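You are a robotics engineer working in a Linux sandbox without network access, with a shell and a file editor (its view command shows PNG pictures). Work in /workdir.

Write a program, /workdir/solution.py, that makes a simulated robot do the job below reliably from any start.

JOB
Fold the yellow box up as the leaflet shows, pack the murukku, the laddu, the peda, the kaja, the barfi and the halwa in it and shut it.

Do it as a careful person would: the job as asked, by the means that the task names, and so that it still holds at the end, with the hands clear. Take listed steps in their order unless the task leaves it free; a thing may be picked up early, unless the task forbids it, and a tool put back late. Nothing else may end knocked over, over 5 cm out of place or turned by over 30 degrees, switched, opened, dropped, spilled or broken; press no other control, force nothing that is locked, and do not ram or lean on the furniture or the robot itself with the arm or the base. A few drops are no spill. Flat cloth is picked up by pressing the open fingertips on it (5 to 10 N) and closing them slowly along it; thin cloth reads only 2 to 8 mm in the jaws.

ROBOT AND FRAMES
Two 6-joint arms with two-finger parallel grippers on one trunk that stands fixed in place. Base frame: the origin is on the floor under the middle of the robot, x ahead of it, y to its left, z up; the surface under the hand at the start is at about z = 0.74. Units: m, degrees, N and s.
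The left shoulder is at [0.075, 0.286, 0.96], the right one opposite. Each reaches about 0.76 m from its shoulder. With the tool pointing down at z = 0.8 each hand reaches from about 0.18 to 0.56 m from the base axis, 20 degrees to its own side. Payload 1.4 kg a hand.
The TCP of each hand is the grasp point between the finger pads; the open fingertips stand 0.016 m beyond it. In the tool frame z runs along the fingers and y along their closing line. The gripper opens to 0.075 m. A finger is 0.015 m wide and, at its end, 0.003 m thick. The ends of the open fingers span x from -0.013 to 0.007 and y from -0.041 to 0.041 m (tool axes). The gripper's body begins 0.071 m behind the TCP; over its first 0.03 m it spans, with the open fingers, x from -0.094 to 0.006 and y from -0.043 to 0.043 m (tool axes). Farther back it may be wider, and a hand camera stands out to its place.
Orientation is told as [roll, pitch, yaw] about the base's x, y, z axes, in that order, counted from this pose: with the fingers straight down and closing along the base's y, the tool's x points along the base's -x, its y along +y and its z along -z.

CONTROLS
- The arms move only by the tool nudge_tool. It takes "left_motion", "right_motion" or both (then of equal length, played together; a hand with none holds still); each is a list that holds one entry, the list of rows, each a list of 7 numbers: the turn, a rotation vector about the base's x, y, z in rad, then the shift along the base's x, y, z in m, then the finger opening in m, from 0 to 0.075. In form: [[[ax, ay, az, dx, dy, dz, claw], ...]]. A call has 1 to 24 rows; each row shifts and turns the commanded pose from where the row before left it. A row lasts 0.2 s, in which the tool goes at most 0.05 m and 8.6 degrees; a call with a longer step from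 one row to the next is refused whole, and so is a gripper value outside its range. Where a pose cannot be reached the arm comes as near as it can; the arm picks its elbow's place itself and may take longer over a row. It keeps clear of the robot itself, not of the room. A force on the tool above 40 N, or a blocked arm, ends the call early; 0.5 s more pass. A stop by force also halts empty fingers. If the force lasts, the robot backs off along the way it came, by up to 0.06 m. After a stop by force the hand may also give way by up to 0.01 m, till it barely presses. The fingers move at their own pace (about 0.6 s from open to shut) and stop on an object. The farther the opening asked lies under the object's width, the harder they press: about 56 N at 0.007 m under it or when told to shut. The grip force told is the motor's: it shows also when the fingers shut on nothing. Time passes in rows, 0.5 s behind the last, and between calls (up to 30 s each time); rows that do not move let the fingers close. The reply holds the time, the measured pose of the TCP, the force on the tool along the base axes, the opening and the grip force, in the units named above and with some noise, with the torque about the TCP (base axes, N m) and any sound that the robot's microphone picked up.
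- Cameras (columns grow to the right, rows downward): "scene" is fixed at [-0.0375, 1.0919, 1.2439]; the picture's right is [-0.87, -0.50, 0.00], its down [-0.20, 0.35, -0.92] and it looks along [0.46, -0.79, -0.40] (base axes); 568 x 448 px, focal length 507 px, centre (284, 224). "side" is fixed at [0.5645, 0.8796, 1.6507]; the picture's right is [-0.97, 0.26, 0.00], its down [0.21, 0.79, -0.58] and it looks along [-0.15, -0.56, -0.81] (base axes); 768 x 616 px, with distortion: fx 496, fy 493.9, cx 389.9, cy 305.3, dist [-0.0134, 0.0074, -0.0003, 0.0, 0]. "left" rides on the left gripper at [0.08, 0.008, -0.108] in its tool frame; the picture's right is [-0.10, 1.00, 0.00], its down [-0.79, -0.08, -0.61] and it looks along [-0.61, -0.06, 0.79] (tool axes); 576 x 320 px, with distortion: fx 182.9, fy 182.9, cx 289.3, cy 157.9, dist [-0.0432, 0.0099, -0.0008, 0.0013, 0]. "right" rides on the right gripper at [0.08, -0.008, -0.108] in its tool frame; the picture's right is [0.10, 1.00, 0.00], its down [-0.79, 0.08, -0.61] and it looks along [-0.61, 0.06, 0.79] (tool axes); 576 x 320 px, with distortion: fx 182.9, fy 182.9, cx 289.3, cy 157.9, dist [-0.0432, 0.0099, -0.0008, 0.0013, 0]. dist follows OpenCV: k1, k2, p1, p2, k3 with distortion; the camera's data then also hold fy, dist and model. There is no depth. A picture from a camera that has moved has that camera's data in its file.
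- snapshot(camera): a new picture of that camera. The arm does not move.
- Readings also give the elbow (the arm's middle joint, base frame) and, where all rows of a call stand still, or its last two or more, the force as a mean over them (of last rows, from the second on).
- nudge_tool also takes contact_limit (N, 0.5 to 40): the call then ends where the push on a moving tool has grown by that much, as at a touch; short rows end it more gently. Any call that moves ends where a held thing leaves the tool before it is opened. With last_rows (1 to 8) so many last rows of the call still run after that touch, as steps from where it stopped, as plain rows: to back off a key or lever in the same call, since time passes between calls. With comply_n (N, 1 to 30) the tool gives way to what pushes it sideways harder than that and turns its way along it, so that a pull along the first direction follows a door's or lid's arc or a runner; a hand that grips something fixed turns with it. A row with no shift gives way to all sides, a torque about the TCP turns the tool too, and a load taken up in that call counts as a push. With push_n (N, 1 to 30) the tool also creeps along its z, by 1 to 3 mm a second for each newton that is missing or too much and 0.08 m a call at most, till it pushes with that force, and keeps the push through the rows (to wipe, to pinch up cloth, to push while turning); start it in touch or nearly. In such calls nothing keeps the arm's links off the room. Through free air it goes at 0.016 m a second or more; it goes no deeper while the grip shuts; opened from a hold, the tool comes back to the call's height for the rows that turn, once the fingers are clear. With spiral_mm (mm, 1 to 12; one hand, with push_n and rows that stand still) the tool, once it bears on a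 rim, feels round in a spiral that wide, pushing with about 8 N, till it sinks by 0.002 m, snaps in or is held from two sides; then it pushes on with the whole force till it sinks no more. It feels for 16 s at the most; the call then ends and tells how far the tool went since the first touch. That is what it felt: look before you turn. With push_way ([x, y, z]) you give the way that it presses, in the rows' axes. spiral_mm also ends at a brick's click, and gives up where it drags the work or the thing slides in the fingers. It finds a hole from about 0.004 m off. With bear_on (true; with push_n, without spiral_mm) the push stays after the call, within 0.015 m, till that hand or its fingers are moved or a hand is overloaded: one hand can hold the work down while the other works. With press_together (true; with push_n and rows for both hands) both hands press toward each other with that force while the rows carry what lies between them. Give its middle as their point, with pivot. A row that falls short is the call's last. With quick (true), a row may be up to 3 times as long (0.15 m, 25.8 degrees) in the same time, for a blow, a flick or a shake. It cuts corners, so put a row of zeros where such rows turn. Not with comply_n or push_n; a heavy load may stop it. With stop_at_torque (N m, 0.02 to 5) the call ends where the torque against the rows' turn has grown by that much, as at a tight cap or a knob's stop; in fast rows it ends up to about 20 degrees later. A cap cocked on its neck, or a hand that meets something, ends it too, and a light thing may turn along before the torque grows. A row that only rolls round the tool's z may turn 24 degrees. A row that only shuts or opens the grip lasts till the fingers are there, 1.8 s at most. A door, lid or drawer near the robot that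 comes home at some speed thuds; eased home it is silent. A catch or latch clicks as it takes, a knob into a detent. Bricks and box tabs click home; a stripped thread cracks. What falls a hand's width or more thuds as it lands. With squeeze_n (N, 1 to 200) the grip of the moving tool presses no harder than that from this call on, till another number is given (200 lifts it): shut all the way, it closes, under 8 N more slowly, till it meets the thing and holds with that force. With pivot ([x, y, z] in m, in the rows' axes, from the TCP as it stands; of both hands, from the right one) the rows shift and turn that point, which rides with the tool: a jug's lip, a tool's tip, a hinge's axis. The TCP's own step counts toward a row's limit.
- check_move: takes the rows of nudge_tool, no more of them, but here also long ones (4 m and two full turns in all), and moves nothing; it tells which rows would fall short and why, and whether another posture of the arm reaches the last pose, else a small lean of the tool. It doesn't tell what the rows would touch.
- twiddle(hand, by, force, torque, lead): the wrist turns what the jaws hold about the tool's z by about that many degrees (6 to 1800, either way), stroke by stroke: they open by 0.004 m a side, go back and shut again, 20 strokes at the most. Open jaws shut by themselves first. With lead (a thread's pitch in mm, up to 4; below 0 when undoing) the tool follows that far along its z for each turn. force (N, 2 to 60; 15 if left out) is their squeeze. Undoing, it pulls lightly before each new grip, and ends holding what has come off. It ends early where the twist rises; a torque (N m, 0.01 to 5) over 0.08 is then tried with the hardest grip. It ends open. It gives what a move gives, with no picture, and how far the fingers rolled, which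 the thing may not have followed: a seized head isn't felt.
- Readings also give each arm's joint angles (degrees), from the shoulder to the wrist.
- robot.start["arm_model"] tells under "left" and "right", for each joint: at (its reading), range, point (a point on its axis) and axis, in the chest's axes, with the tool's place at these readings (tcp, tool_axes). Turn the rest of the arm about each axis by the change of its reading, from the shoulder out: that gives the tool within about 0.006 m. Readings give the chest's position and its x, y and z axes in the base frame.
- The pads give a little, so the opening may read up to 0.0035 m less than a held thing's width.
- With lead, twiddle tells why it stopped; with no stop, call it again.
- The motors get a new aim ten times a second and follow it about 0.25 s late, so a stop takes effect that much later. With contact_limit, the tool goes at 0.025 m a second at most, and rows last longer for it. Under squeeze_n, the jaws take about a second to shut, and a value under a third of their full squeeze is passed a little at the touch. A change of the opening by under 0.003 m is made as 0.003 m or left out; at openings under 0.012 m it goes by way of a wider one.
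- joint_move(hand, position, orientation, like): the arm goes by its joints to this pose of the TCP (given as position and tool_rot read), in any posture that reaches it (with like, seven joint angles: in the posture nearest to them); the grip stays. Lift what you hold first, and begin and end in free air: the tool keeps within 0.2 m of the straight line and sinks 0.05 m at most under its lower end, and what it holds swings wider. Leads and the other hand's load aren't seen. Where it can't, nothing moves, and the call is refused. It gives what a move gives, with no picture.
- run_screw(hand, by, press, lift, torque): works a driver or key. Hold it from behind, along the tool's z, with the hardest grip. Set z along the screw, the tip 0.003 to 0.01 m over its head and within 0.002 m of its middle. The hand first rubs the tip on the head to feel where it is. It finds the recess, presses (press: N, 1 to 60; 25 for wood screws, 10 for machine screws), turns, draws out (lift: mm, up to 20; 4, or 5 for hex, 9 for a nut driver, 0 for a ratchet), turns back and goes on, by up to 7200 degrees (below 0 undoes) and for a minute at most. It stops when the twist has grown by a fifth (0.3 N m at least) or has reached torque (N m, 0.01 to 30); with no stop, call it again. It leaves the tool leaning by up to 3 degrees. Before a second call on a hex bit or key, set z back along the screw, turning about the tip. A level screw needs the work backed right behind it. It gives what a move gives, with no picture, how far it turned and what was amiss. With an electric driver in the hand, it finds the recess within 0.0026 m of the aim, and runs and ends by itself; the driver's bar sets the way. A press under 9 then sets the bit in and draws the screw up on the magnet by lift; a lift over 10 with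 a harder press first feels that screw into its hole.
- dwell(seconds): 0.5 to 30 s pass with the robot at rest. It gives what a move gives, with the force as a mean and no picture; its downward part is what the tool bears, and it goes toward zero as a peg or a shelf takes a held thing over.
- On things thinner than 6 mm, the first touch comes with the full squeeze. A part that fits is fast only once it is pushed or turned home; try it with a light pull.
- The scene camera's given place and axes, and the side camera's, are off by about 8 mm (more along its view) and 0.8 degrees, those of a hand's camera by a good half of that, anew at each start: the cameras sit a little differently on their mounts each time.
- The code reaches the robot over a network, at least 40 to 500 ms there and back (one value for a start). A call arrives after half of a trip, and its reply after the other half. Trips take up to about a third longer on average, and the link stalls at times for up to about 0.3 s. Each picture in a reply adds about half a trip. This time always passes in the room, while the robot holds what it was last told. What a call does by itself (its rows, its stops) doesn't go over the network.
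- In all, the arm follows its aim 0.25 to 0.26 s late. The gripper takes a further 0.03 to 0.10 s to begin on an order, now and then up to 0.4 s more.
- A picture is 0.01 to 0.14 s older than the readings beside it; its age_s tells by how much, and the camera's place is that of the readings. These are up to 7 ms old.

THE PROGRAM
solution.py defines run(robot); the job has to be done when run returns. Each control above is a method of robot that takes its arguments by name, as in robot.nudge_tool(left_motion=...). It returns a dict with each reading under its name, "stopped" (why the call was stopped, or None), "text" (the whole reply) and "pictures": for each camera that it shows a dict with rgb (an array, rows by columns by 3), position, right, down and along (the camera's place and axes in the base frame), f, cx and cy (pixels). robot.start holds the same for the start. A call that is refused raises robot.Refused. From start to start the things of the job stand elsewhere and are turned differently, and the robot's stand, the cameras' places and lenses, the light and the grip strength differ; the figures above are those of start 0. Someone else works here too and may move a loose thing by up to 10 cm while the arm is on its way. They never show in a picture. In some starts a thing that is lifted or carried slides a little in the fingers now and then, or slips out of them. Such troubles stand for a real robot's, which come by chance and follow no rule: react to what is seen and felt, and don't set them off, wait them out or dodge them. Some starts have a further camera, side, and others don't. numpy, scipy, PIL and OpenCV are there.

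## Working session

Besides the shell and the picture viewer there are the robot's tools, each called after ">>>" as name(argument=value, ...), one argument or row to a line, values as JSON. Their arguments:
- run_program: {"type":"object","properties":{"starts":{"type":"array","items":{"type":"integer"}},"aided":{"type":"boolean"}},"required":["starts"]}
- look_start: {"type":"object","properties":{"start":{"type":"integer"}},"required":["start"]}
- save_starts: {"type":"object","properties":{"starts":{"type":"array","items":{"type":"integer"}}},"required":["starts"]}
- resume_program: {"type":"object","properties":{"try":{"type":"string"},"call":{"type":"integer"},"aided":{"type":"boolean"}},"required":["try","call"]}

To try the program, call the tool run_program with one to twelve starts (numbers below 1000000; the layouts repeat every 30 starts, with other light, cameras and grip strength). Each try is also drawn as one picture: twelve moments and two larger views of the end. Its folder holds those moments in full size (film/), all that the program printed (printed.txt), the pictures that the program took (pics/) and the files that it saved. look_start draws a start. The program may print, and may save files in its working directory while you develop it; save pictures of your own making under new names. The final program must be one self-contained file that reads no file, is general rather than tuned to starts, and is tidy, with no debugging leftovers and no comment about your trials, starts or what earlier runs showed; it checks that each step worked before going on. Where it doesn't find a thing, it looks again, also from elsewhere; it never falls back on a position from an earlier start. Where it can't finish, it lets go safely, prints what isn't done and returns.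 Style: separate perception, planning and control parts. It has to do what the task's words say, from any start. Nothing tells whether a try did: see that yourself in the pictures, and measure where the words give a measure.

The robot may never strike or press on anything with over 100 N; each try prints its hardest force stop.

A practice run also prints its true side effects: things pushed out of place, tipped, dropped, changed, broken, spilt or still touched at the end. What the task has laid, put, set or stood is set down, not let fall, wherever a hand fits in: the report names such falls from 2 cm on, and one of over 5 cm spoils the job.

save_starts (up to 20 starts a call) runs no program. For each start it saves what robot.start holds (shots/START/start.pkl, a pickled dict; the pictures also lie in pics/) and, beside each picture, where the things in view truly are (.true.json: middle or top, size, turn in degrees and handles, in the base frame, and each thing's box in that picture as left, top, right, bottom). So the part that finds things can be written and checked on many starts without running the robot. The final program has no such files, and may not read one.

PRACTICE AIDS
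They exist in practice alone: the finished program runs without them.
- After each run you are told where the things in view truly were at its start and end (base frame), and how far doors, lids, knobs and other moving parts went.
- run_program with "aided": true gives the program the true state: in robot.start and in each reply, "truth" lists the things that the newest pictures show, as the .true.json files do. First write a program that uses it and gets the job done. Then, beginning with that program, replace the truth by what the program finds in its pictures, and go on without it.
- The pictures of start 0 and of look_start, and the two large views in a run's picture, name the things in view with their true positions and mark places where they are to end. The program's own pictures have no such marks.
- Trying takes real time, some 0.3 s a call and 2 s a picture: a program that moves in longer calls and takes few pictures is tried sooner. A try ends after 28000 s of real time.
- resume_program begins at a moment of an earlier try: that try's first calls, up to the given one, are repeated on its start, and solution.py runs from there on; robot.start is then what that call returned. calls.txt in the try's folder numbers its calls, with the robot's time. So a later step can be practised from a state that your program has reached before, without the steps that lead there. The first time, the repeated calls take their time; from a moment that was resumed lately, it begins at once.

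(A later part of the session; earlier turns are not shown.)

```bash
cd /workdir && cat src/d_control.py
```

```text
# ======================================================================== control

FIRM, GENTLE = 45.0, 3.5    # N with which the jaws squeeze card and sweets


class Hand:
    """One arm: turns wanted true poses into rows of nudge_tool, making up for the joints' friction."""

    def __init__(self, name, start):
        chest = shift(*start["chest position"])
        chest[:3, :3] = Rotation.from_matrix(np.array(start["chest axes"], float).T).as_matrix()
        self.name, self.side = name, side_of(name)
        self.arm = Arm(start["arm_model"][name], chest)
        self.way = np.zeros(6)                                     # the way each joint last turned
        self.run = np.zeros(6)                                     # and how far it has come that way
        self.lags = []                                             # drag terms and lags seen in free air
        self.read(start)
        self.arm.eye = inverse(self.arm.chain(self.q)[0]) @ told_pose(start["pictures"][name])
        self.grip = float(np.clip(self.opening, 0.0, WIDE))
        self.restart()

    def restart(self):
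        """Take the measured pose as the commanded one, as the robot does after a stop."""
        self.aim = self.command = self.q                           # joint angles last wanted and commanded
        self.push = np.zeros(3)                                    # force last wanted
        self.sent = self.arm.chain(self.q)[0] @ shift(z=-TIP)      # pose last commanded
        self.rows = []

    def read(self, reply):
        tcp = shift(*reply[self.name + "_position"])
        tcp[:3, :3] = Rotation.from_euler("xyz", reply[self.name + "_tool_rot"], degrees=True).as_matrix()
        self.q = self.arm.angles(tcp @ DOWN @ shift(z=TIP))
        self.opening = reply[self.name + "_grip_width"]
        self.force = np.array(reply[self.name + "_force"], float)

    def pose(self):
        """Where the fingertips are, with the links bent by what the motors' lag says they push."""
        lag = self.command - self.q
        band = [self.arm.drag_terms(self.q, np.full(6, way), self.push) @ self.arm.drag for way in (-1.0, 1.0)]
        torques = Arm.STIFFNESS * np.radians(lag - np.clip(lag, *band))
        return self.arm.pose(self.q - Arm.SAG * torques, self.way)

    def learn_drag(self):
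        """After a move in free air, refit the friction to how far the joints trail."""
        terms = self.arm.drag_terms(self.q, self.way, self.push)
        self.lags += list(np.c_[terms, self.command - self.q - terms @ Arm.DRAG_MEAN][np.abs(self.run) > 2.0])
        if self.lags:
            terms, lags = np.array(self.lags)[:, :-1] * Arm.DRAG_SPREAD, np.clip(np.array(self.lags)[:, -1], -2.0, 2.0)
            self.arm.drag = Arm.DRAG_MEAN + Arm.DRAG_SPREAD * np.linalg.solve(terms.T @ terms + 0.1 * np.eye(13), terms.T @ lags)

    def tip(self):
        return self.pose()[:3, 3]

    def holding(self):
        return self.grip == 0.0 and self.opening > 0.002

    def goal(self):
        return self.arm.pose(self.aim)

    def postures(self):
        return Postures(self.arm, self.aim, self.grip, self.push)

    def add_row(self, q, push):
        """Queue the row that takes the joints to q while the fingertips push with that force."""
        self.way = np.clip(self.way + (q - self.aim + 0.2 * self.arm.give(q, push - self.push)) / 0.06, -1.0, 1.0)
        self.run = np.where(self.run * self.way >= np.abs(self.run), self.run, 0.0) + q - self.aim
        self.command = np.clip(q + self.arm.drag_terms(q, self.way, push) @ self.arm.drag + self.arm.give(q, push),
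                               self.arm.limits[:, 0] + 1.2, self.arm.limits[:, 1] - 1.2)
        tcp = self.arm.chain(self.command)[0] @ shift(z=-TIP)
        self.rows.append([*np.radians(turn_between(self.sent, tcp)), *(tcp - self.sent)[:3, 3], self.grip])
        self.aim, self.sent, self.push = q, tcp, push

    def to(self, pose=None, grip=None, force=np.zeros(3), step=0.03, rows=1):
        """Queue a straight move to a pose, during which the push changes evenly to the one given."""
        poses = between(self.goal(), self.goal() if pose is None else pose, step)
        path = np.vstack([self.aim, self.aim if pose is None else self.arm.solve(poses)]).clip(*self.arm.limits.T)
        before, opening, count = self.push, self.grip, max(rows, len(poses))
        for part in np.arange(1, count + 1) / count:
            if grip is not None:
                self.grip = float(grip if pose is None else opening * (1.0 - part) + grip * part)
            q = np.array([np.interp(part, np.linspace(0.0, 1.0, len(path)), angles) for angles in path.T])
            self.add_row(q, before + (force - before) * part)
        return self

    def rise(self, height):
        return self.to(shift(z=height) @ self.goal(), step=0.015)

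    def back_off(self):
        return self.to(self.goal() @ shift(z=-0.06), step=0.015)

    def parked(self):
        return shift(0.29, 0.38 * self.side, 0.95) @ leaning(15.0, 0.0, 20.0 * self.side)

    def swing(self, way):
        """Queue a move by the joints through these postures."""
        for q in way:
            count = max(np.abs(q - self.aim).max() / 7.0, norm((self.arm.pose(q) - self.goal())[:3, 3]) / 0.035)
            for step in np.linspace(self.aim, q, int(np.ceil(count - 0.01)) + 1)[1:]:
                self.add_row(step, np.zeros(3))
        return self


class Rig:
    """The robot: both hands and their cameras."""

    def __init__(self, robot):
        self.robot = robot
        self.hands = [Hand(name, robot.start) for name in HANDS]

    def other(self, hand):
        return self.hands[hand is self.hands[0]]

    def view(self, hand, reply=None):
        picture = (reply or self.robot.snapshot(camera=hand.name))["pictures"][hand.name]
        return View(picture, hand.arm, hand.way, hand.opening, self.other(hand).postures().true)

    def views(self, reply=None):
        return [self.view(hand, reply) for hand in self.hands]

    def play(self, rest=1, squeeze=FIRM):
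        """Run the queued rows of one or both hands together, followed by some rows at rest. Gives what was heard."""
        moving, heard = [hand for hand in self.hands if hand.rows], ""
        count = max(len(hand.rows) for hand in moving) + rest
        table = np.array([hand.rows + [[0.0] * 6 + [hand.grip]] * (count - len(hand.rows)) for hand in moving])
        splits = np.ceil(np.maximum(norm(table[..., :3]) / 0.148, norm(table[..., 3:6]) / 0.049).max(0) + 1e-9)
        table[..., :6] /= splits[:, None]
        table = np.repeat(table, splits.astype(int), axis=1)
        for first in range(0, table.shape[1], 24):
            motions = {hand.name + "_motion": [part[first:first + 24].tolist()] for hand, part in zip(moving, table)}
            reply = self.robot.nudge_tool(**motions, squeeze_n=squeeze)
            heard += str(reply.get("heard") or "")
            for hand in self.hands:
                hand.rows = []
                hand.read(reply)
            trouble = reply["stopped"] or [f"{key}: {reply[key]}" for key in reply if "out of reach" in key]
            if trouble:
                for hand in self.hands:
                    hand.restart()
                raise Failure(f"the move was stopped: {trouble}")
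        return heard

    def bring(self, goals, blocks, squeeze=FIRM):
        """Take the hands through free air to their poses."""
        for ways in plan_moves(self.hands, goals, blocks):
            for hand, way in ways.items():
                hand.swing(way).to(rows=1 if abs(hand.grip - hand.opening) < 0.005 else max(1, 5 - len(hand.rows)))
            self.play(0, squeeze)
            for hand in ways:
                hand.learn_drag()

    def retreat(self):
        """Stop pushing, let go and draw the hands back from the work."""
        for _ in range(3):
            for hand in self.hands:
                hand.to(hand.pose(), rows=2)
                if hand.opening > 0.001:
                    hand.to(grip=min(hand.opening + 0.02, WIDE), rows=3)
                if hand.tip()[2] < TABLE_Z + 0.2:
                    hand.back_off()
            with contextlib.suppress(Failure):
                self.play()
                return


def follow(rig, hand, stroke, push, most, step):
    """Push a flap along a stroke, feeling out the force that it takes. Gives the index that was reached."""
    points = stroke.poses[:, :3, 3]
    along = np.r_[0.0, np.cumsum(norm(np.diff(points, axis=0)))]
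    reached, stalls = 0, 0
    for _ in range(int(3 * along[-1] / step) + 6):
        if along[reached] > along[-1] - 0.003 or stalls > 1:
            break
        aim = min(np.searchsorted(along, along[reached] + step), len(points) - 1)
        hand.to(stroke.poses[aim], stroke.grips[aim], stroke.forces[aim] + push * stroke.ways[aim], rows=3)
        rig.tag = f'{aim}/{len(points) - 1} t{push:.1f}'  # DEV
        rig.play()
        off = norm(points - hand.tip())
        if off.min() > 0.025:
            break
        stalls = stalls + (push >= most) if along[off.argmin()] < along[reached] + 0.002 else 0
        reached = off.argmin()
        push = np.clip(push + 130.0 * (along[aim] - along[reached]), 0.0, most)
    return reached


def bent_to(box, name, hand):
    """The angle of a flap on whose outer face the shut fingers press."""
    corners = apply(inverse(box.frame(name, 0.0)) @ hand.pose(), [(x, y, 0.0) for x in (-0.006, 0.006) for y in (-0.004, 0.004)])
    return (bearing(corners[:, 0], corners[:, 2]) + np.degrees(CARD / 2 / norm(corners[:, ::2]))).max()


def hold_down(rig, helper, pose):
    helper.to(shift(z=0.012) @ pose, rows=3).to(shift(z=-0.003) @ pose, rows=4).to(rows=1)
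    helper.to(force=-3.0 * Z, rows=2).to(force=-HOLD * Z, rows=4)
    rig.play()


def let_go(rig, helper):
    helper.to(force=-5.0 * Z, rows=2).to(rows=2).rise(0.06)
    rig.play()


def slide(rig, box, target, plan):
    moves = between(box.pose, target, 0.008, 2.0) @ inverse(box.pose)
    for hand, (first, _) in plan.items():
        hand.to(shift(z=0.012) @ first, rows=3).to(first, rows=3).to(force=-7.0 * Z, rows=3)
    rig.play()
    for (hand, (first, last)), move in itertools.product(plan.items(), moves):
        hand.to(move @ first, force=2.6 * unit((last - first)[:3, 3]) - 7.0 * Z)
    rig.play()
    for hand in plan:
        hand.to(force=-7.0 * Z, rows=3).to(rows=2).rise(0.07)
    rig.play()


def carry(rig, box, target, plan):
    """Squeeze the sides upright between both hands and move the box along the table."""
    for hand, (aside, touch, _, _) in plan.items():
        squeeze = 3.5 * unit((touch - aside)[:3, 3])
        hand.to(aside, step=0.015).to(touch, rows=4).to(force=squeeze, rows=3)
        for move in between(box.pose, target, 0.012, 3.0) @ inverse(box.pose):
            hand.to(move @ touch, force=squeeze)
    rig.play()
    for hand, (_, _, touch, aside) in plan.items():
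        hand.to(touch, rows=3).to(aside, rows=3).rise(0.05)
    rig.play()


def raise_side(rig, box, name, plan):
    """Ratchet a side up by its edge, then crease it so far over that it springs back to upright."""
    (worker, path), (helper, (hold,)) = plan.items()
    out, first = box.frame(name, 0.0)[:3, 0], max(0.0, box.angles[name] - 2.0)
    hold_down(rig, helper, hold)
    for _ in range(5):
        last = 24.0 + 3.0 * first if first < 17.0 else 152.0
        poses, ways, forces, _ = stroke = side_stroke(box, name, path[0], first, last)
        down = -5.0 * Z * (first < 5.0)
        worker.to(shift(*(0.008 * out)) @ poses[0], step=0.008).to(force=down, rows=2)
        worker.to(poses[0], force=forces[0] / 4 + down, rows=2).to(force=forces[0] + down, rows=3)
        helper.to(force=forces[0] * [-0.5, -0.5, 0.0] - HOLD * Z, rows=len(worker.rows))
        rig.play()
        reached = follow(rig, worker, stroke, *((6.0, 9.0, 0.011) if last < 90.0 else (5.0, 7.0, 0.014)))
        if first + reached > 90.0:
            for push in np.arange(9.0, 20.0, 2.0):
                if bent_to(box, name, worker) < (147.5 if first < 70.0 else 151.0):
                    worker.to(poses[-1], force=push * ways[-1], rows=2)
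                    rig.tag = f'{bent_to(box, name, worker):.0f} crease {push:.1f}'  # DEV
                    rig.play()
            for k in np.linspace(reached, max(0, int(70 - first)), 5).astype(int):
                worker.to(poses[k])
            worker.to(shift(*(0.016 * out)) @ worker.goal())
        else:
            worker.to(placed(poses[0], [*(poses[0, :2, 3] + 0.016 * out[:2]), max(poses[reached, 2, 3], worker.tip()[2])]), rows=5)
        helper.to(force=-HOLD * Z, rows=4)
        rig.play()
        if not first + 3.0 < sprung(first + reached) < 70.0:
            break
        first = sprung(first + reached)
    worker.rise(0.04)
    let_go(rig, helper)


def fold_ear(rig, box, name, last, plan):
    (worker, path), (helper, (hold,)) = plan.items()
    hold_down(rig, helper, hold)
    worker.to(path[0], step=0.012)
    reached = follow(rig, worker, ear_stroke(box, name, path[0], last), 1.5, 4.0, 0.022)
    for k in np.linspace(reached, max(0, reached - 20), 5).astype(int):
        worker.to(path[k])
    worker.rise(0.065)
    rig.play()
    let_go(rig, helper)


def tip_over(rig, plan):
    (hand, path), = plan.items()
    hand.to(path[0], step=0.012).to(rows=1).to(grip=0.0, rows=5).to(force=-6.0 * Z, rows=2)
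    for pose in path[1:]:
        hand.to(pose, force=-6.0 * Z, rows=2)
    rig.play(squeeze=25.0)
    for pose in path[-2::-1]:
        hand.to(pose, force=-4.0 * Z)
    hand.to(rows=3).to(grip=0.034, rows=3).back_off()
    rig.play(squeeze=25.0)


def roll_front(rig, box, plan):
    """Raise the front wall by its free edge, roll that over the ears and pinch it home. Tells whether it clicked."""
    (worker, path), (helper, (hold,)) = plan.items()
    depth = min(0.108 * np.sin(np.radians(box.angles["front wall"])), 0.016)
    poses, _, forces, grips = stroke = front_stroke(box, path[0], front_keys(box), depth)
    aside = shift(*(-0.012 * box.pose[:3, 0])) @ poses[0]
    hold_down(rig, helper, hold)
    worker.to(aside, grips[0], step=0.01).to(rows=1).to(poses[0], force=forces[0] / 2, rows=2).to(force=forces[0], rows=3)
    helper.to(force=forces[0] * [-0.4, -0.4, 0.0] - HOLD * Z, rows=len(worker.rows))
    rig.play()
    reached = follow(rig, worker, stroke, 2.0, 4.5, 0.015)
    latched = reached > len(poses) - 25 and pinch_home(rig, box, worker)
    if latched:
        worker.to(grip=0.04, rows=3).rise(0.07)
    else:
        for k in range(reached, -1, -15):
            worker.to(poses[k], grips[k])
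        worker.to(aside).rise(0.04)
    helper.to(force=-HOLD * Z, rows=4)
    rig.play()
    let_go(rig, helper)
    return latched


def pinch_home(rig, box, hand):
    """Squeeze the two walls together and rock them, which lifts the tabs over the floor into their slots."""
    upright = inverse(box.pose) @ hand.goal()

    def at(u, lean):
        return box.pose @ placed(turn(-Y, lean) @ upright, [u, upright[1, 3], 0.011])

    hand.to(at(-0.077, 0.0), 0.03, -4.0 * Z, rows=4).to(force=-4.0 * Z, rows=2).to(at(-0.081, 0.0), 0.0, -2.0 * Z, rows=5)
    heard = rig.play(3, 16.0)
    for ahead, squeeze in ((8.0, 50.0), (14.0, 60.0), (14.0, 60.0)):
        for u, lean, force in ((-0.081, ahead, 30.0), (-0.083, 0.0, squeeze), (-0.083, -0.8 * ahead, squeeze)):
            hand.to(at(u, lean), rows=5)
            heard += rig.play(2, force)
        if heard.count("click") > 1:
            break
    hand.to(at(-0.083, 0.0), rows=2).to(grip=0.016, rows=3)
    return heard.count("click") > 1


def lift_lid(rig, box, plan, blocks):
    """Draw the box to its pose, tilt it, put a finger under a wing and swing the lid up with the back wall."""
    (worker, path), (helper, (pinch, flat, raised)) = plan.items()
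    helper.to(pinch, step=0.012).to(rows=1).to(grip=0.0, rows=6).to(flat, step=0.015).to(raised, rows=5)
    rig.play()
    rig.bring({worker: path[0]}, blocks)
    worker.to(path[1], step=0.012)
    rig.play()
    helper.to(tilted(box.pose, -3.0) @ inverse(box.pose) @ flat, force=-3.0 * Z, rows=6)
    rig.play()
    stroke = lid_stroke(box, path[1], worker.side, np.arange(23.0, 133.5))
    for k in range(follow(rig, worker, stroke, 2.5, 4.0, 0.045), 10, -8):
        worker.to(stroke.poses[k])
    worker.back_off()
    rig.play()
    helper.to(flat, rows=4).to(grip=0.04, rows=3).back_off()
    rig.play()


def bite(rig, plan):
    for part in (range(1, 2), range(2, 4), range(4, 8), range(8, 12)):
        for (hand, path), k in itertools.product(plan.items(), part):
            hand.to(path[k], BITE[k], rows=4)
        rig.play(2, 35.0)


def crease_tuck(rig, plan):
    (worker, path), (helper, (_, pinch)) = plan.items()
    helper.to(pinch, step=0.012).to(rows=1).to(grip=0.0, rows=6)
    rig.play()
    bite(rig, {worker: path})
    helper.to(grip=0.04, rows=3).back_off()
    rig.play()


def pick(rig, hand, path):
    above, near, take = path
    hand.to(near).to(take, step=0.008).to(rows=1).to(grip=0.0, rows=2)
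    rig.play(squeeze=GENTLE)
    hand.to(above, step=0.015)
    rig.play(squeeze=GENTLE)


def put(rig, hand, path):
    above, near, place = path
    hand.to(near, step=0.018).to(shift(z=-0.001) @ place, step=0.008)
    rig.play(squeeze=GENTLE)
    hand.to(grip=min(hand.opening + 0.012, WIDE), rows=2).to(above, step=0.015)
    rig.play(squeeze=GENTLE)


def lower_lid(rig, box, plan):
    """Squeeze the wings in between two fingertips and swing the lid down until they stick inside the sides."""
    strokes, squeeze = {hand: wing_stroke(box, hand.side, 0.0, 0.0)[0] for hand in plan}, 5.5
    for part in ([0, 1], [2], [3], [3], [4, 5, 6, 7], [8, 9, 10], [11, 12, 13], [14, 15], [16, 17, 18]):
        for (hand, path), k in itertools.product(plan.items(), part):
            hand.to(path[k], force=strokes[hand].forces[k] + squeeze * strokes[hand].ways[k], rows=3)
        rig.tag = f'{part[-1]} s{squeeze:.1f}'  # DEV
        rig.play()
        if part[-1] > 2:
            short = sum(strokes[hand].ways[-1] @ (path[part[-1], :3, 3] - hand.tip()) for hand, path in plan.items())
            squeeze = np.clip(squeeze + 120.0 * short, 3.0, 9.0)
    for hand, path in plan.items():
        hand.to(rows=4).to(shift(*(-0.025 * strokes[hand].ways[-1])) @ path[-1], rows=3).rise(0.05)
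    rig.play()


def tuck_in(rig, box, plan):
    (worker, path), (helper, (behind, stop)) = plan.items()
    helper.to(behind, step=0.015).to(stop, rows=3)
    rig.play()
    for pose, (*_, push, press) in zip(path[1:], TUCK[1:]):
        worker.to(pose, force=push * box.pose[:3, 0] - press * Z, rows=3)
        helper.to(force=-0.8 * push * box.pose[:3, 0], rows=3)
        rig.play()
    for press in (10.0, HOLD):
        worker.to(force=-press * Z, rows=3)
        helper.to(force=-0.2 * press * box.pose[:3, 0], rows=3)
        rig.play()
    helper.to(rows=2).to(behind, rows=2).rise(0.06)
    worker.to(force=-HOLD * Z, rows=3).to(rows=3).rise(0.06)
    rig.play()
```

```bash
cd /workdir && cat src/e_job.py
```

```text
# ======================================================================== the job

# Wishes for the left hand's view (the right one mirrors it): lean ahead, lean to the left, yaw and distance.
CALIBRATION = [(5, -10, -40, 0.3), (0, 0, -85, 0.24), (25, -25, -30, 0.26), (30, 0, 20, 0.3),
               (5, -25, 60, 0.25), (0, 0, 10, 0.34), (0, 15, -20, 0.22), (15, -5, -55, 0.21)]
OUTLOOKS = [(10, -12, -45, 0.28), (0, -5, -20, 0.33), (10, -25, -75, 0.3)]
# The poses that the box should have before it's worked on differ in how far ahead it lies.
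NEAREST, NEAR, MIDDLE, FAR = 0.34, 0.365, 0.42, 0.445


def spread(spans):
    """A doubt: all the ways in which some hinges may stand, each within its span of angles."""
    return dict(zip(spans, grid(*(np.arange(*span) for span in spans.values()))))


def about(box, names, span, step):
    return spread({name: (box.angles[name] - span, box.angles[name] + span + 1.0, step) for name in names})


class Job:
    """Takes the steps in their order, looks after each and repeats what did not work."""

    def __init__(self, rig):
        self.rig, self.planner = rig, Planner(rig.hands)
        self.box = self.tray = None
        self.doubts = []                    # how hinges may have changed since the last look
        self.loose, self.packed = {}, {}    # poses of sweets, in the base frame and in the box's
        self.latched = False
        self.wary = True

    def steps(self):
        """For each step: its name, what does it, and the least angles that show it done."""
        steps = [("raise the " + name, functools.partial(self.raise_side, name), {name: 81.0}) for name in ("right side", "left side")]
        for end, least in (("front", 70.0), ("back", 83.0)):
            for name in (f"right {end} ear", f"left {end} ear"):
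                steps.append(("fold the " + name, functools.partial(self.fold_ear, name), {name: least}))
        return steps + [
            ("roll the front wall over", self.close_front, {"front wall": 84.0, "inner wall": 85.0}),
            ("raise the back wall", self.lift_lid, {"back wall": 28.0, "lid": 9.0}),
            ("fold the wings", self.crease_wings, {"left wing": 42.0, "right wing": 42.0}),
            ("fold the tuck flap", self.crease_tuck, {"tuck flap": 50.0}),
            ("pack the sweets", self.pack, None),
            ("shut the lid", self.shut, {"back wall": 84.0, "lid": 86.0, "tuck flap": 84.0})]

    def reached(self, goal, slack=0.0):
        return all(self.box.angles[name] > least - slack for name, least in goal.items())

    def achieve(self, act, goal):
        if goal is None:
            return act()
        for slack in (0.0, 0.0, 1.0, 3.0, 4.0, 5.0, 5.0):
            if self.reached(goal, slack):
                return
            self.attempt(act)
            self.look()
        if not self.reached(goal, 5.0):
            raise Failure("it did not work, though tried again and again")

    def attempt(self, act):
        try:
            act()
        except Failure as failure:
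            print("Trying again:", failure)
            self.rig.retreat()
            return False
        return True

    # ---- looking

    def take_views(self, targets, wish):
        for hand in self.rig.hands:
            hand.grip = 0.0
        self.rig.bring(self.planner.views(self.box, targets, wish), self.planner.blocks(self.box))
        return self.rig.views()

    def survey(self):
        """Find the blank, the tray and the leaflet, and calibrate the arms."""
        views, self.box = self.rig.views(self.rig.robot.start), Box(shift(0.4, 0.1, TABLE_Z))
        for yaw in (10.0, -15.0, 30.0):
            for hand in self.rig.hands:
                hand.grip = 0.0
            self.rig.bring({hand: shift(0.32, 0.08 + 0.16 * hand.side, 0.96) @ leaning(5.0, 0.0, yaw) for hand in self.rig.hands}, [])
            views += self.rig.views()
            self.box = find_blank(views, self.box)[0]
            self.planner.furnish(leaflet=find_leaflet(views, self.box))
            views = []
            for wish in CALIBRATION:
                with contextlib.suppress(Failure):
                    views += self.take_views(apply(self.box.pose, [(0.0, 0.08, 0.0), (0.0, -0.1, 0.0)]), wish)
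            (self.box, share), self.tray = find_blank(views, self.box), find_tray(views)
            note('survey', len(views), round(share, 2), np.round(find_leaflet(views, self.box), 2).tolist())  # DEV
            if len(views) >= 10 and share > 0.85 and self.tray is not None:
                return self.planner.furnish(self.tray, find_leaflet(views, self.box))
            views = []
        raise Failure("the blank and the tray were not found")

    def look(self):
        """Find the box anew, with the angles of the hinges that are in doubt."""
        points = self.box.edges(Box.moved_by([name for doubt in self.doubts for name in doubt] or ["floor"]))[0]
        target = (self.box.pose[:3, 3] + points.mean(0)) / 2
        for *wish, distance in OUTLOOKS:
            with contextlib.suppress(Failure):
                views = self.take_views([target, target], (*wish, distance))
                found = find_box(views, self.box, self.doubts)
                found = self.judge(views, found)  # DEV
                if found:
                    tray = find_tray(views)
                    self.box, self.doubts, self.tray = found, [], self.tray if tray is None else tray
                    return self.planner.furnish(self.tray)
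        raise Failure("the box was not found")

    def look_for_sweets(self):
        """Find every sweet that isn't known to be in the box, and check on those that are."""
        found = {}
        middle = (self.box.pose + self.tray)[:3, 3] / 2
        for targets, wish in (([self.box.pose[:3, 3], self.tray[:3, 3]], (0, 0, 0, 0.27)),
                              ([self.box.pose[:3, 3], self.tray[:3, 3]], (10, 0, -30, 0.33)),
                              ([self.box.pose[:3, 3], middle], (0, -10, -60, 0.3)), ([middle, self.tray[:3, 3]], (10, 0, 20, 0.33))):
            with contextlib.suppress(Failure):
                for view in self.take_views(targets, wish):
                    for name, fit in find_sweets(view, self.tray, self.sweets()).items():
                        found[name] = min(fit, found.get(name, fit), key=lambda fit: fit[0])
            self.judge_sweets(found)  # DEV
            if all(name in found or name in self.packed for name in SWEETS):
                break
        self.loose = {}
        for name, (_, pose) in found.items():
            self.packed[name] = inverse(self.box.pose) @ pose
            if (np.abs(self.packed[name][:2, 3]) > (0.086, 0.096)).any():
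                self.loose[name] = pose
                del self.packed[name]

    def sweets(self):
        return self.loose | {name: self.box.pose @ pose for name, pose in self.packed.items()}

    def check_box(self, views):
        """Make sure that the box has not been moved, unless it has just been looked for because of that."""
        self.wary = not (self.wary and box_has_moved(views, self.box))
        self.judge_glance(views)  # DEV
        if not self.wary:
            raise Failure("the box is not where it was")

    # ---- getting ready

    def approach(self, goals, grips=(0.0, 0.0)):
        for hand, grip in zip(goals, grips):
            hand.grip = grip
        self.rig.bring({hand: hand.parked() for hand in self.rig.hands} | goals, self.planner.blocks(self.box))
        self.check_box([self.rig.view(hand) for hand in goals])

    def hover(self, plan, height=0.06):
        self.approach({hand: shift(z=height) @ path[0] for hand, path in plan.items()})

    def move_box(self, target):
        """Carry the box by its sides once the ears brace them; until then, slide it."""
        if min(self.box.angles[name] for name in Box.PANELS if "ear" in name) > 50.0:
            plan = self.planner.carry(self.box, target)
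            self.hover(plan, 0.04)
            self.doubts = [spread({name + " side": (76, 104, 3)}) for name in HANDS]
            carry(self.rig, self.box, target, plan)
        else:
            plan = self.planner.slide(self.box, target)
            self.hover(plan)
            slide(self.rig, self.box, target, plan)
        self.box = self.box.at(target)

    def station(self, x, planning, *details, reluctance=1.8):
        """Have the box lie about this far ahead, at a pose for which the step can be planned, and give that plan."""
        for moves in range(1, 5):
            pose, plan = first_plan(self.planner.places(self.box, x, reluctance * moves), lambda pose: planning(self.box.at(pose), *details))
            if pose is self.box.pose:
                return plan
            self.move_box(pose)
            self.look()
        raise Failure("the box does not come to lie where the hands have room")

    # ---- the steps

    def raise_side(self, name):
        plan = self.station(NEAR, self.planner.raise_side, name)
        self.hover(plan, 0.06 + 0.04 * (self.box.angles[name] > 30.0))
        ears = [name.replace("side", end) for end in ("front ear", "back ear")]
        box, self.box = self.box, self.box.folded({name: 87.0})
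        self.doubts = [spread({name: (0, 110, 3)})] + [spread({ear: (-44, 20, 4)}) for ear in ears]
        raise_side(self.rig, box, name, plan)

    def fold_ear(self, name):
        x, last = (MIDDLE, 145.0) if "front" in name else (NEAR, 162.0)
        last += 6.0 * (self.box.angles[name] > 60.0)
        plan = self.station(x, self.planner.fold_ear, name, last)
        self.hover(plan)
        box, self.box = self.box, self.box.folded({name: sprung(last)})
        self.doubts = [spread({Box.PARENT[name]: (66, 112, 3)}), spread({name: (-44, 130, 3)})]
        fold_ear(self.rig, box, name, last, plan)

    def close_front(self):
        if self.box.angles["front wall"] < 12.0:
            plan = self.station(FAR, self.planner.tip_over)
            self.approach({hand: path[0] @ shift(z=-0.06) for hand, path in plan.items()}, [0.034])
            self.box = self.box.folded({"front wall": 21.0})
            self.doubts = [spread({"front wall": (0, 50, 2)})] + [spread({name + " side": (70, 104, 3)}) for name in HANDS]
            tip_over(self.rig, plan)
            self.look()
        if not self.reached({"front wall": 12.0}):
            raise Failure("the front wall still lies flat")
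        if not self.reached({"left side": 85.0, "right side": 85.0}):
            self.move_box(self.box.pose)
            self.look()
        plan = self.station(FAR, self.planner.roll_front)
        self.hover(plan)
        self.doubts = [spread({"front wall": (0, 92, 5), "wall top": (0, 80, 18), "inner wall": (0, 60, 25)})]
        if roll_front(self.rig, self.box, plan):
            self.box = self.box.folded(dict.fromkeys(FRONT, 90.0))
            self.doubts = [spread({name + " back ear": (60, 110, 3)}) for name in HANDS]

    def lift_lid(self):
        for name in ("right back ear", "left back ear"):
            if not self.reached({name: 80.0}):
                self.fold_ear(name)
                self.look()
        target, plan = first_plan(self.planner.places(self.box, NEAR, 0.0), functools.partial(self.planner.lift_lid, self.box))
        _, helper = plan
        self.approach({helper: plan[helper][0] @ shift(z=-0.06)}, [0.04])
        box, self.box = self.box.at(target), self.box.at(target).folded({"back wall": 40.0, "lid": 17.0})
        self.doubts = [spread({"back wall": (0, 70, 3), "lid": (0, 40, 5)})]
        lift_lid(self.rig, box, plan, self.planner.blocks(box.at(tilted(target, 17.0))))

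    def crease_wings(self):
        plan = self.station(NEAREST, self.planner.crease_wings)
        self.approach({hand: path[0] for hand, path in plan.items()}, [BITE[0], BITE[0]])
        self.box = self.box.folded({"left wing": 56.0, "right wing": 56.0})
        self.doubts = [about(self.box, ("back wall", "lid"), 9, 3)] + [spread({name + " wing": (0, 100, 5)}) for name in HANDS]
        bite(self.rig, plan)

    def crease_tuck(self):
        plan = self.station(NEAREST, self.planner.crease_tuck, reluctance=3.0)
        self.approach({hand: path[0] for hand, path in plan.items()}, [BITE[0], 0.04])
        self.box = self.box.folded({"tuck flap": 65.0})
        self.doubts = [about(self.box, ("back wall", "lid"), 9, 3), spread({"tuck flap": (0, 110, 5)})]
        crease_tuck(self.rig, plan)

    def pack(self):
        self.look_for_sweets()
        for _ in range(3 * len(SWEETS)):
            if self.loose and not (self.attempt(self.pack_next) and self.loose):
                self.look()
                self.look_for_sweets()
        if len(self.packed) < len(SWEETS):
            raise Failure("not in the box: " + ", ".join(name for name in SWEETS if name not in self.packed))

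    def pack_next(self):
        rig, name = self.rig, next(name for name in SWEETS if name in self.loose)
        (hand, path), = self.station(NEAREST, self.planner.pack, self.loose, self.packed, reluctance=4.0).items()
        hand.grip = min(SWEETS[name][0] + 0.026, WIDE)
        rig.bring({rig.other(hand): rig.other(hand).parked(), hand: path[0]}, self.planner.blocks(self.box))
        found = find_sweets(rig.view(hand), self.tray, self.sweets())
        self.judge_sweets({n: found[n] for n in found if n == name})  # DEV
        take = correction(name, self.loose[name], found.get(name)) @ path[:3]
        pick(rig, hand, take)
        try:
            rig.bring({hand: path[3]}, self.planner.blocks(self.box) + [Block(self.box.pose, [-0.1, -0.11, 0.0], [0.1, 0.11, 0.056])], GENTLE)
            self.check_box([rig.view(hand)])
        except Failure:
            if hand.holding():
                rig.bring({hand: take[0]}, self.planner.blocks(self.box), GENTLE)
                put(rig, hand, take)
            raise
        if not hand.holding():
            raise Failure(f"the {name} is not in the fingers")
        put(rig, hand, path[3:])
        self.packed[name] = inverse(self.box.pose) @ path[5] @ inverse(path[2]) @ self.loose.pop(name)

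    def shut(self):
        lowered = {"back wall": 80.0, "lid": 55.0}
        wings = [spread({name + " wing": (50, 92, 5)}) for name in HANDS]
        if not self.reached(lowered):
            plan = self.station(NEAREST, self.planner.lower_lid, reluctance=3.0)
            self.hover(plan, 0.04)
            box, self.box = self.box, self.box.folded({"back wall": 89.0, "lid": 68.0, "left wing": 89.0, "right wing": 89.0})
            self.doubts = [spread({"back wall": (30, 92, 4), "lid": (12, 90, 5)})] + wings
            lower_lid(self.rig, box, plan)
            self.look()
        if self.reached(lowered):
            plan = self.station(NEAREST, self.planner.tuck_in, reluctance=4.0)
            (worker, path), (helper, stops) = plan.items()
            self.approach({worker: path[0], helper: shift(z=0.06) @ stops[0]}, [0.036, 0.0])
            self.box = self.box.folded({"lid": 90.0, "tuck flap": 90.0})
            self.doubts = [spread({"back wall": (89, 70, -3), "lid": (91, 40, -3)}), spread({"tuck flap": (90, 45, -10)})]
            tuck_in(self.rig, self.box, plan)


def run(robot):
    job = Job(Rig(robot))
    steps = [("find the things", job.survey, None)] + job.steps()
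    for number, (_, act, goal) in enumerate(steps):
        try:
            job.achieve(act, goal)
        except (Failure, robot.Refused) as failure:
            print(f"Not done: {', '.join(task for task, _, _ in steps[number:])} ({failure}).")
            job.rig.retreat()
            break
    else:
        print("The box is folded, packed and shut.")
    with contextlib.suppress(Failure):
        job.rig.bring({hand: hand.parked() for hand in job.rig.hands}, job.planner.blocks(job.box))
```

```bash
cd /workdir && cat src/c_plan.py
```

```text
# ======================================================================== planning

class Failure(Exception):
    """A step did not work."""


class Block:
    """An obstacle: the space between two corners in some frame."""

    def __init__(self, pose, low, high):
        self.half = (np.array(high) - low) / 2
        self.into = inverse(pose @ shift(*(low + self.half)))

    def gaps(self, balls):
        beyond = np.abs(apply(self.into, balls[..., :3])) - self.half
        return norm(np.maximum(beyond, 0.0)) + np.minimum(beyond.max(-1), 0.0) - balls[..., 3]


def panel_blocks(box, without=()):
    return [Block(box.frame(name), [*outline.min(0), -CARD / 2], [*outline.max(0), CARD / 2])
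            for name, outline in Box.OUTLINE.items()
            if name not in without and box.corners(name)[..., 2].max() > TABLE_Z + 0.01]


STAND = Block(np.eye(4), [-0.4, -0.6, 0.84], [0.16, 0.6, 0.89])
# Balls (x, y, z, radius) that cover one finger and the rest of a hand, from the point between the fingertips.
FINGER = np.array([(0, 2, -3, 3), (-4, 3, -14, 6), (-2, 5, -30, 6), (-18, 5, -30, 6), (-3, 8, -50, 8), (-22, 8, -50, 8),
                   (-40, 6, -50, 7), (-6, 10, -72, 11), (-33, 10, -72, 11), (-60, 8, -72, 9), (-84, 4, -76, 6)]) / 1000
PALM = np.array([(x, y, -97, 14) for x in (-76, -44, -10) for y in (-29, 0, 29)]
                + [(-44, 0, z, 31) for z in (-125, -155, -185, -215)]
                + [(-82, 0, -118, 16), (10, 0, -132, 9), (35, 0, -132, 9), (60, 0, -132, 9), (88, 0, -134, 20)]) / 1000


def gripper_balls(opening):
    finger = FINGER + np.multiply.outer(opening, [[0.0, 0.5, 0.0, 0.0]])
    return np.concatenate([finger, finger * [1, -1, 1, 1], np.broadcast_to(PALM, finger.shape[:-2] + PALM.shape)], -2)


def arm_balls(arm, q, opening, mount=np.eye(4)):
    """Balls that cover a hand and its arm."""
    pose, _, points, links = arm.chain(q)
    gripper = gripper_balls(np.broadcast_to(opening, q.shape[:-1]))
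    parts = np.linspace(0.0, 1.0, 6)[:, None]
    centres = [apply(pose, gripper[..., :3]), apply(links[..., 3, :, :], arm.points[4] + [[0, 0, 0.026], [-0.04, 0, 0.026]]),
               points[..., 3:4, :] * (1 - parts) + points[..., 2:3, :] * parts,
               points[..., 2:3, :] * (1 - parts) + points[..., 1:2, :] * parts]
    centres = apply(mount, np.concatenate(centres, -2))
    radii = np.r_[FINGER[:, 3], FINGER[:, 3], PALM[:, 3], 0.037, 0.03, [0.04] * 6, [0.044] * 6]
    return np.concatenate([centres, np.broadcast_to(radii[:, None], centres.shape[:-1] + (1,))], -1)


def ball_gaps(balls, others):
    """Distance from each ball to the nearest of the others."""
    others = others.reshape(-1, 4)
    nearest = (cdist(balls.reshape(-1, 4)[:, :3], others[:, :3]) - others[:, 3]).min(1)
    return nearest.reshape(balls.shape[:-1]) - balls[..., 3]


class Postures:
    """A batch of postures of one arm, both as it truly stands and as the robot takes it to be commanded."""

    def __init__(self, arm, q, opening=0.0, force=np.zeros(3)):
        command = q + arm.give(q, force)
        self.true = arm_balls(arm, q + arm.errors[:6], opening, arm.mount(arm.errors))
        self.told = arm_balls(arm, command, opening)
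        self.room = np.minimum(np.minimum(arm.room(q), arm.room(command)), np.minimum(q[..., 2] - 24.0, q[..., 1] + 60.0))

    def slack(self, blocks):
        """Free space in m round each posture. A degree to a joint's limit counts as a millimetre."""
        hand = self.told[..., :-12, :]
        own = norm(hand[..., None, :3] - self.told[..., None, -5:, :3]) - hand[..., 3:] - 0.036
        gaps = [(self.room[..., None] - 3.0) / 1000, own.min(-1), STAND.gaps(hand) - 0.012,
                STAND.gaps(self.true[..., :-12, :]), np.where(self.true[..., 3] > 0.0065, self.true[..., 2] - self.true[..., 3] - TABLE_Z, 1.0)]
        return functools.reduce(np.minimum, [gap.min(-1) for gap in gaps + [block.gaps(self.true) for block in blocks]])

    def slack_to(self, other):
        return np.minimum(ball_gaps(self.true, other.true), ball_gaps(self.told, other.told) - 0.005).min(-1)

    def __getitem__(self, which):
        part = copy.copy(self)
        part.true, part.told, part.room = self.true[which], self.told[which], self.room[which]
        return part


def leaning(ahead=0.0, left=0.0, yaw=0.0):
    """Tool axes with the fingers pointing down, and ahead and to the left by these angles."""
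    return turn(X, left) @ turn(-Y, ahead) @ turn(Z, yaw) @ DOWN


def tilted(pose, angle):
    """The box's pose when it is tilted back over the foot of its front wall."""
    return pose @ shift(-0.088) @ turn(-Y, angle) @ shift(0.088)


def merit(slack, enough=0.015):
    return np.where(slack > 0.0, np.sqrt(np.clip(slack / enough, 0.0, 1.0)), -np.inf)


def bulge(axes, way, height=0.0):
    """How far the shut fingers stand out that way from the point between their tips, at some height above it."""
    corners = np.array([(x, y * (0.004 + 0.2 * height), -height) for x in (-0.006 - 0.6 * height, 0.006) for y in (-1, 1)])
    return ((np.asarray(way)[..., None, :] @ axes[..., :3, :3]) * corners).sum(-1).max(-1)[..., None]


class Options:
    """Ways in which a hand could do one thing: paths of poses, rated by the free space round them."""

    def __init__(self, hand, paths, costs, blocks, opening=0.0, force=np.zeros(3), keep=150):
        count = paths.shape[1]
        some = np.arange(count) if count < 20 else np.linspace(0, count - 1, 9).round().astype(int)
        q = hand.arm.solve(paths[:, some])
        reached = np.flatnonzero(hand.arm.room(q).min(1) > 3.0)
        postures = Postures(hand.arm, q[reached], np.broadcast_to(opening, count)[some], np.broadcast_to(force, (count, 3))[some])
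        scores = merit(postures.slack(blocks).min(1)) - costs[reached]
        order = np.argsort(-scores)[:min(keep, np.isfinite(scores).sum())]
        self.hand, self.numbers, self.scores, self.postures = hand, reached[order], scores[order], postures[order]
        self.paths = paths[self.numbers]
        if os.environ.get('OPT'): print(hand.name, 'paths', len(paths), np.isfinite(costs).sum(), 'reached', len(reached), np.isfinite(costs[reached]).sum(), 'free', len(order), (postures.slack(blocks)[postures.slack(blocks).min(1).argmax()] * 1000).round() if len(reached) else q[hand.arm.room(q).min(1).argmax()][[0, -1]], file=sys.stdout)  # DEV


def best_one(choices, task):
    """The path that rates best among these options, under its hand."""
    best = max(choices, key=lambda options: options.scores.max(initial=-np.inf))
    if not len(best.scores):
        raise Failure("no hand has room to " + task)
    note(task, best.hand.name[0], best.numbers[0], round(best.scores[0], 2))  # DEV
    return {best.hand: best.paths[0]}


def best_pair(choices, task):
    """Of pairs of options for the two hands, the two paths that go best together, each under its hand."""
    best, top = None, -np.inf
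    for first, second in choices:
        for k, score in enumerate(first.scores[:25] if len(second.scores) else ()):
            if score + second.scores[0] + 1.0 <= top:
                break
            totals = score + second.scores + merit(second.postures.slack_to(first.postures[k]).min(1), 0.025)
            if totals.max() > top:
                best, top = ((first, k), (second, totals.argmax())), totals.max()
    if best is None:
        raise Failure("the hands have no room to " + task)
    note(task, *[f'{o.hand.name[0]}{o.numbers[k]}:{o.scores[k]:.2f}' for o, k in best], f'gap {best[0][0].postures[best[0][1]].slack_to(best[1][0].postures[best[1][1]]).min() * 1000:.0f}')  # DEV
    return {options.hand: options.paths[k] for options, k in best}


def press_poses(pose, spots):
    """Poses of shut fingers that stand on these spots of the flat card, and how awkward each is."""
    ahead, left, yaw = grid((0, 15, 30, 42), (-40, -27, -14, 0, 14, 27, 40), (-100, -65, -30, 0, 30, 65, 100))
    axes = (pose @ leaning(ahead, left, yaw))[:, None]
    points = apply(pose, np.c_[spots, np.full(len(spots), CARD)])
    poses = placed(axes, points + bulge(axes, -Z) * Z).reshape(-1, 4, 4)
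    return poses, 0.8 * (1.0 + poses[:, 2, 2]) + np.repeat(np.abs(yaw), len(spots)) / 2000


def pinch_poses(spots, ways):
    """In a panel's frame, poses of jaws round it: their tips at one of the spots and pointing one of the ways."""
    spot, way, flip = grid(range(len(spots)), ways, (0, 180))
    r, t = np.array(spots)[spot.astype(int)].T
    return shift(r, t) @ turn(Z, way) @ turn(Y, 90.0) @ turn(Z, 90.0 + flip)


def route(arm, start, goal, opening, blocks, other, margin):
    """Joint angles of a free way from start to goal, or None."""
    def raised(q, heights):
        return arm.solve(shift(z=heights) @ arm.pose(q))

    def slack(q):
        postures = Postures(arm, q, opening)
        return np.minimum(postures.slack(blocks), postures.slack_to(other))

    if Postures(arm, goal, opening).slack_to(other) < margin:
        return None
    heights = grid((0.0, 0.04, 0.09, 0.15), (0.0, 0.04, 0.09, 0.15))
    corners = np.stack([raised(start, heights[0]), raised(goal, heights[1])], 1)
    detours = np.tile(corners, (8, 1, 1)) + np.random.default_rng(0).normal(0.0, 15.0, (8 * len(corners), 1, 6))
    parts = np.linspace(0.0, 1.0, 10)[:, None]
    for vias in (corners, detours):
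        ways = np.concatenate([np.broadcast_to(start, vias[:, :1].shape), vias, np.broadcast_to(goal, vias[:, :1].shape)], 1)
        q = (ways[:, :-1, None] * (1 - parts) + ways[:, 1:, None] * parts).reshape(len(ways), -1, 6)
        ends = [slack(end) - 0.003 + 0.0007 * norm(q - end) for end in (start, goal)]
        spare = (slack(q) - np.minimum(0.012, np.minimum(*ends))).min(1)
        score = np.where(spare > margin / 3 - 0.006, 10000 * np.minimum(spare, 0.002) - norm(np.diff(ways, axis=1)).sum(1), -np.inf)
        if np.isfinite(score.max()):
            return ways[score.argmax(), 1:]
    return None


def plan_moves(hands, goals, blocks):
    """Stages of free ways that take hands to their goals: together, one after the other, or with one making way first."""
    def swept(hand, way):
        corners = np.vstack([hand.aim, way])
        return Postures(hand.arm, np.linspace(corners[:-1], corners[1:], 6).reshape(-1, 6), WIDE)

    moves = list(goals.items())
    orders = [moves, moves[::-1]]
    orders += [[(hand, hand.parked())] + order for order in orders for hand in hands if hand is not order[0][0] and not hand.holding()]
    for margin, order in itertools.product((0.015, 0.0), orders):
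        at, stages = {hand: hand.aim for hand in hands}, []
        for hand, pose in order:
            other = hands[hand is hands[0]]
            way = route(hand.arm, at[hand], hand.arm.solve(pose), max(hand.grip, hand.opening), blocks,
                        Postures(other.arm, at[other], other.opening), margin)
            if way is None:
                break
            at[hand] = way[-1]
            stages.append((hand, way))
        else:
            together = len(stages) == 2 and swept(*stages[0]).slack_to(swept(*stages[1])).min() > 0.015
            return [dict(stages)] if together else [dict([stage]) for stage in stages]
    raise Failure("no free way for the hands")


note = lambda *a: None  # DEV
```

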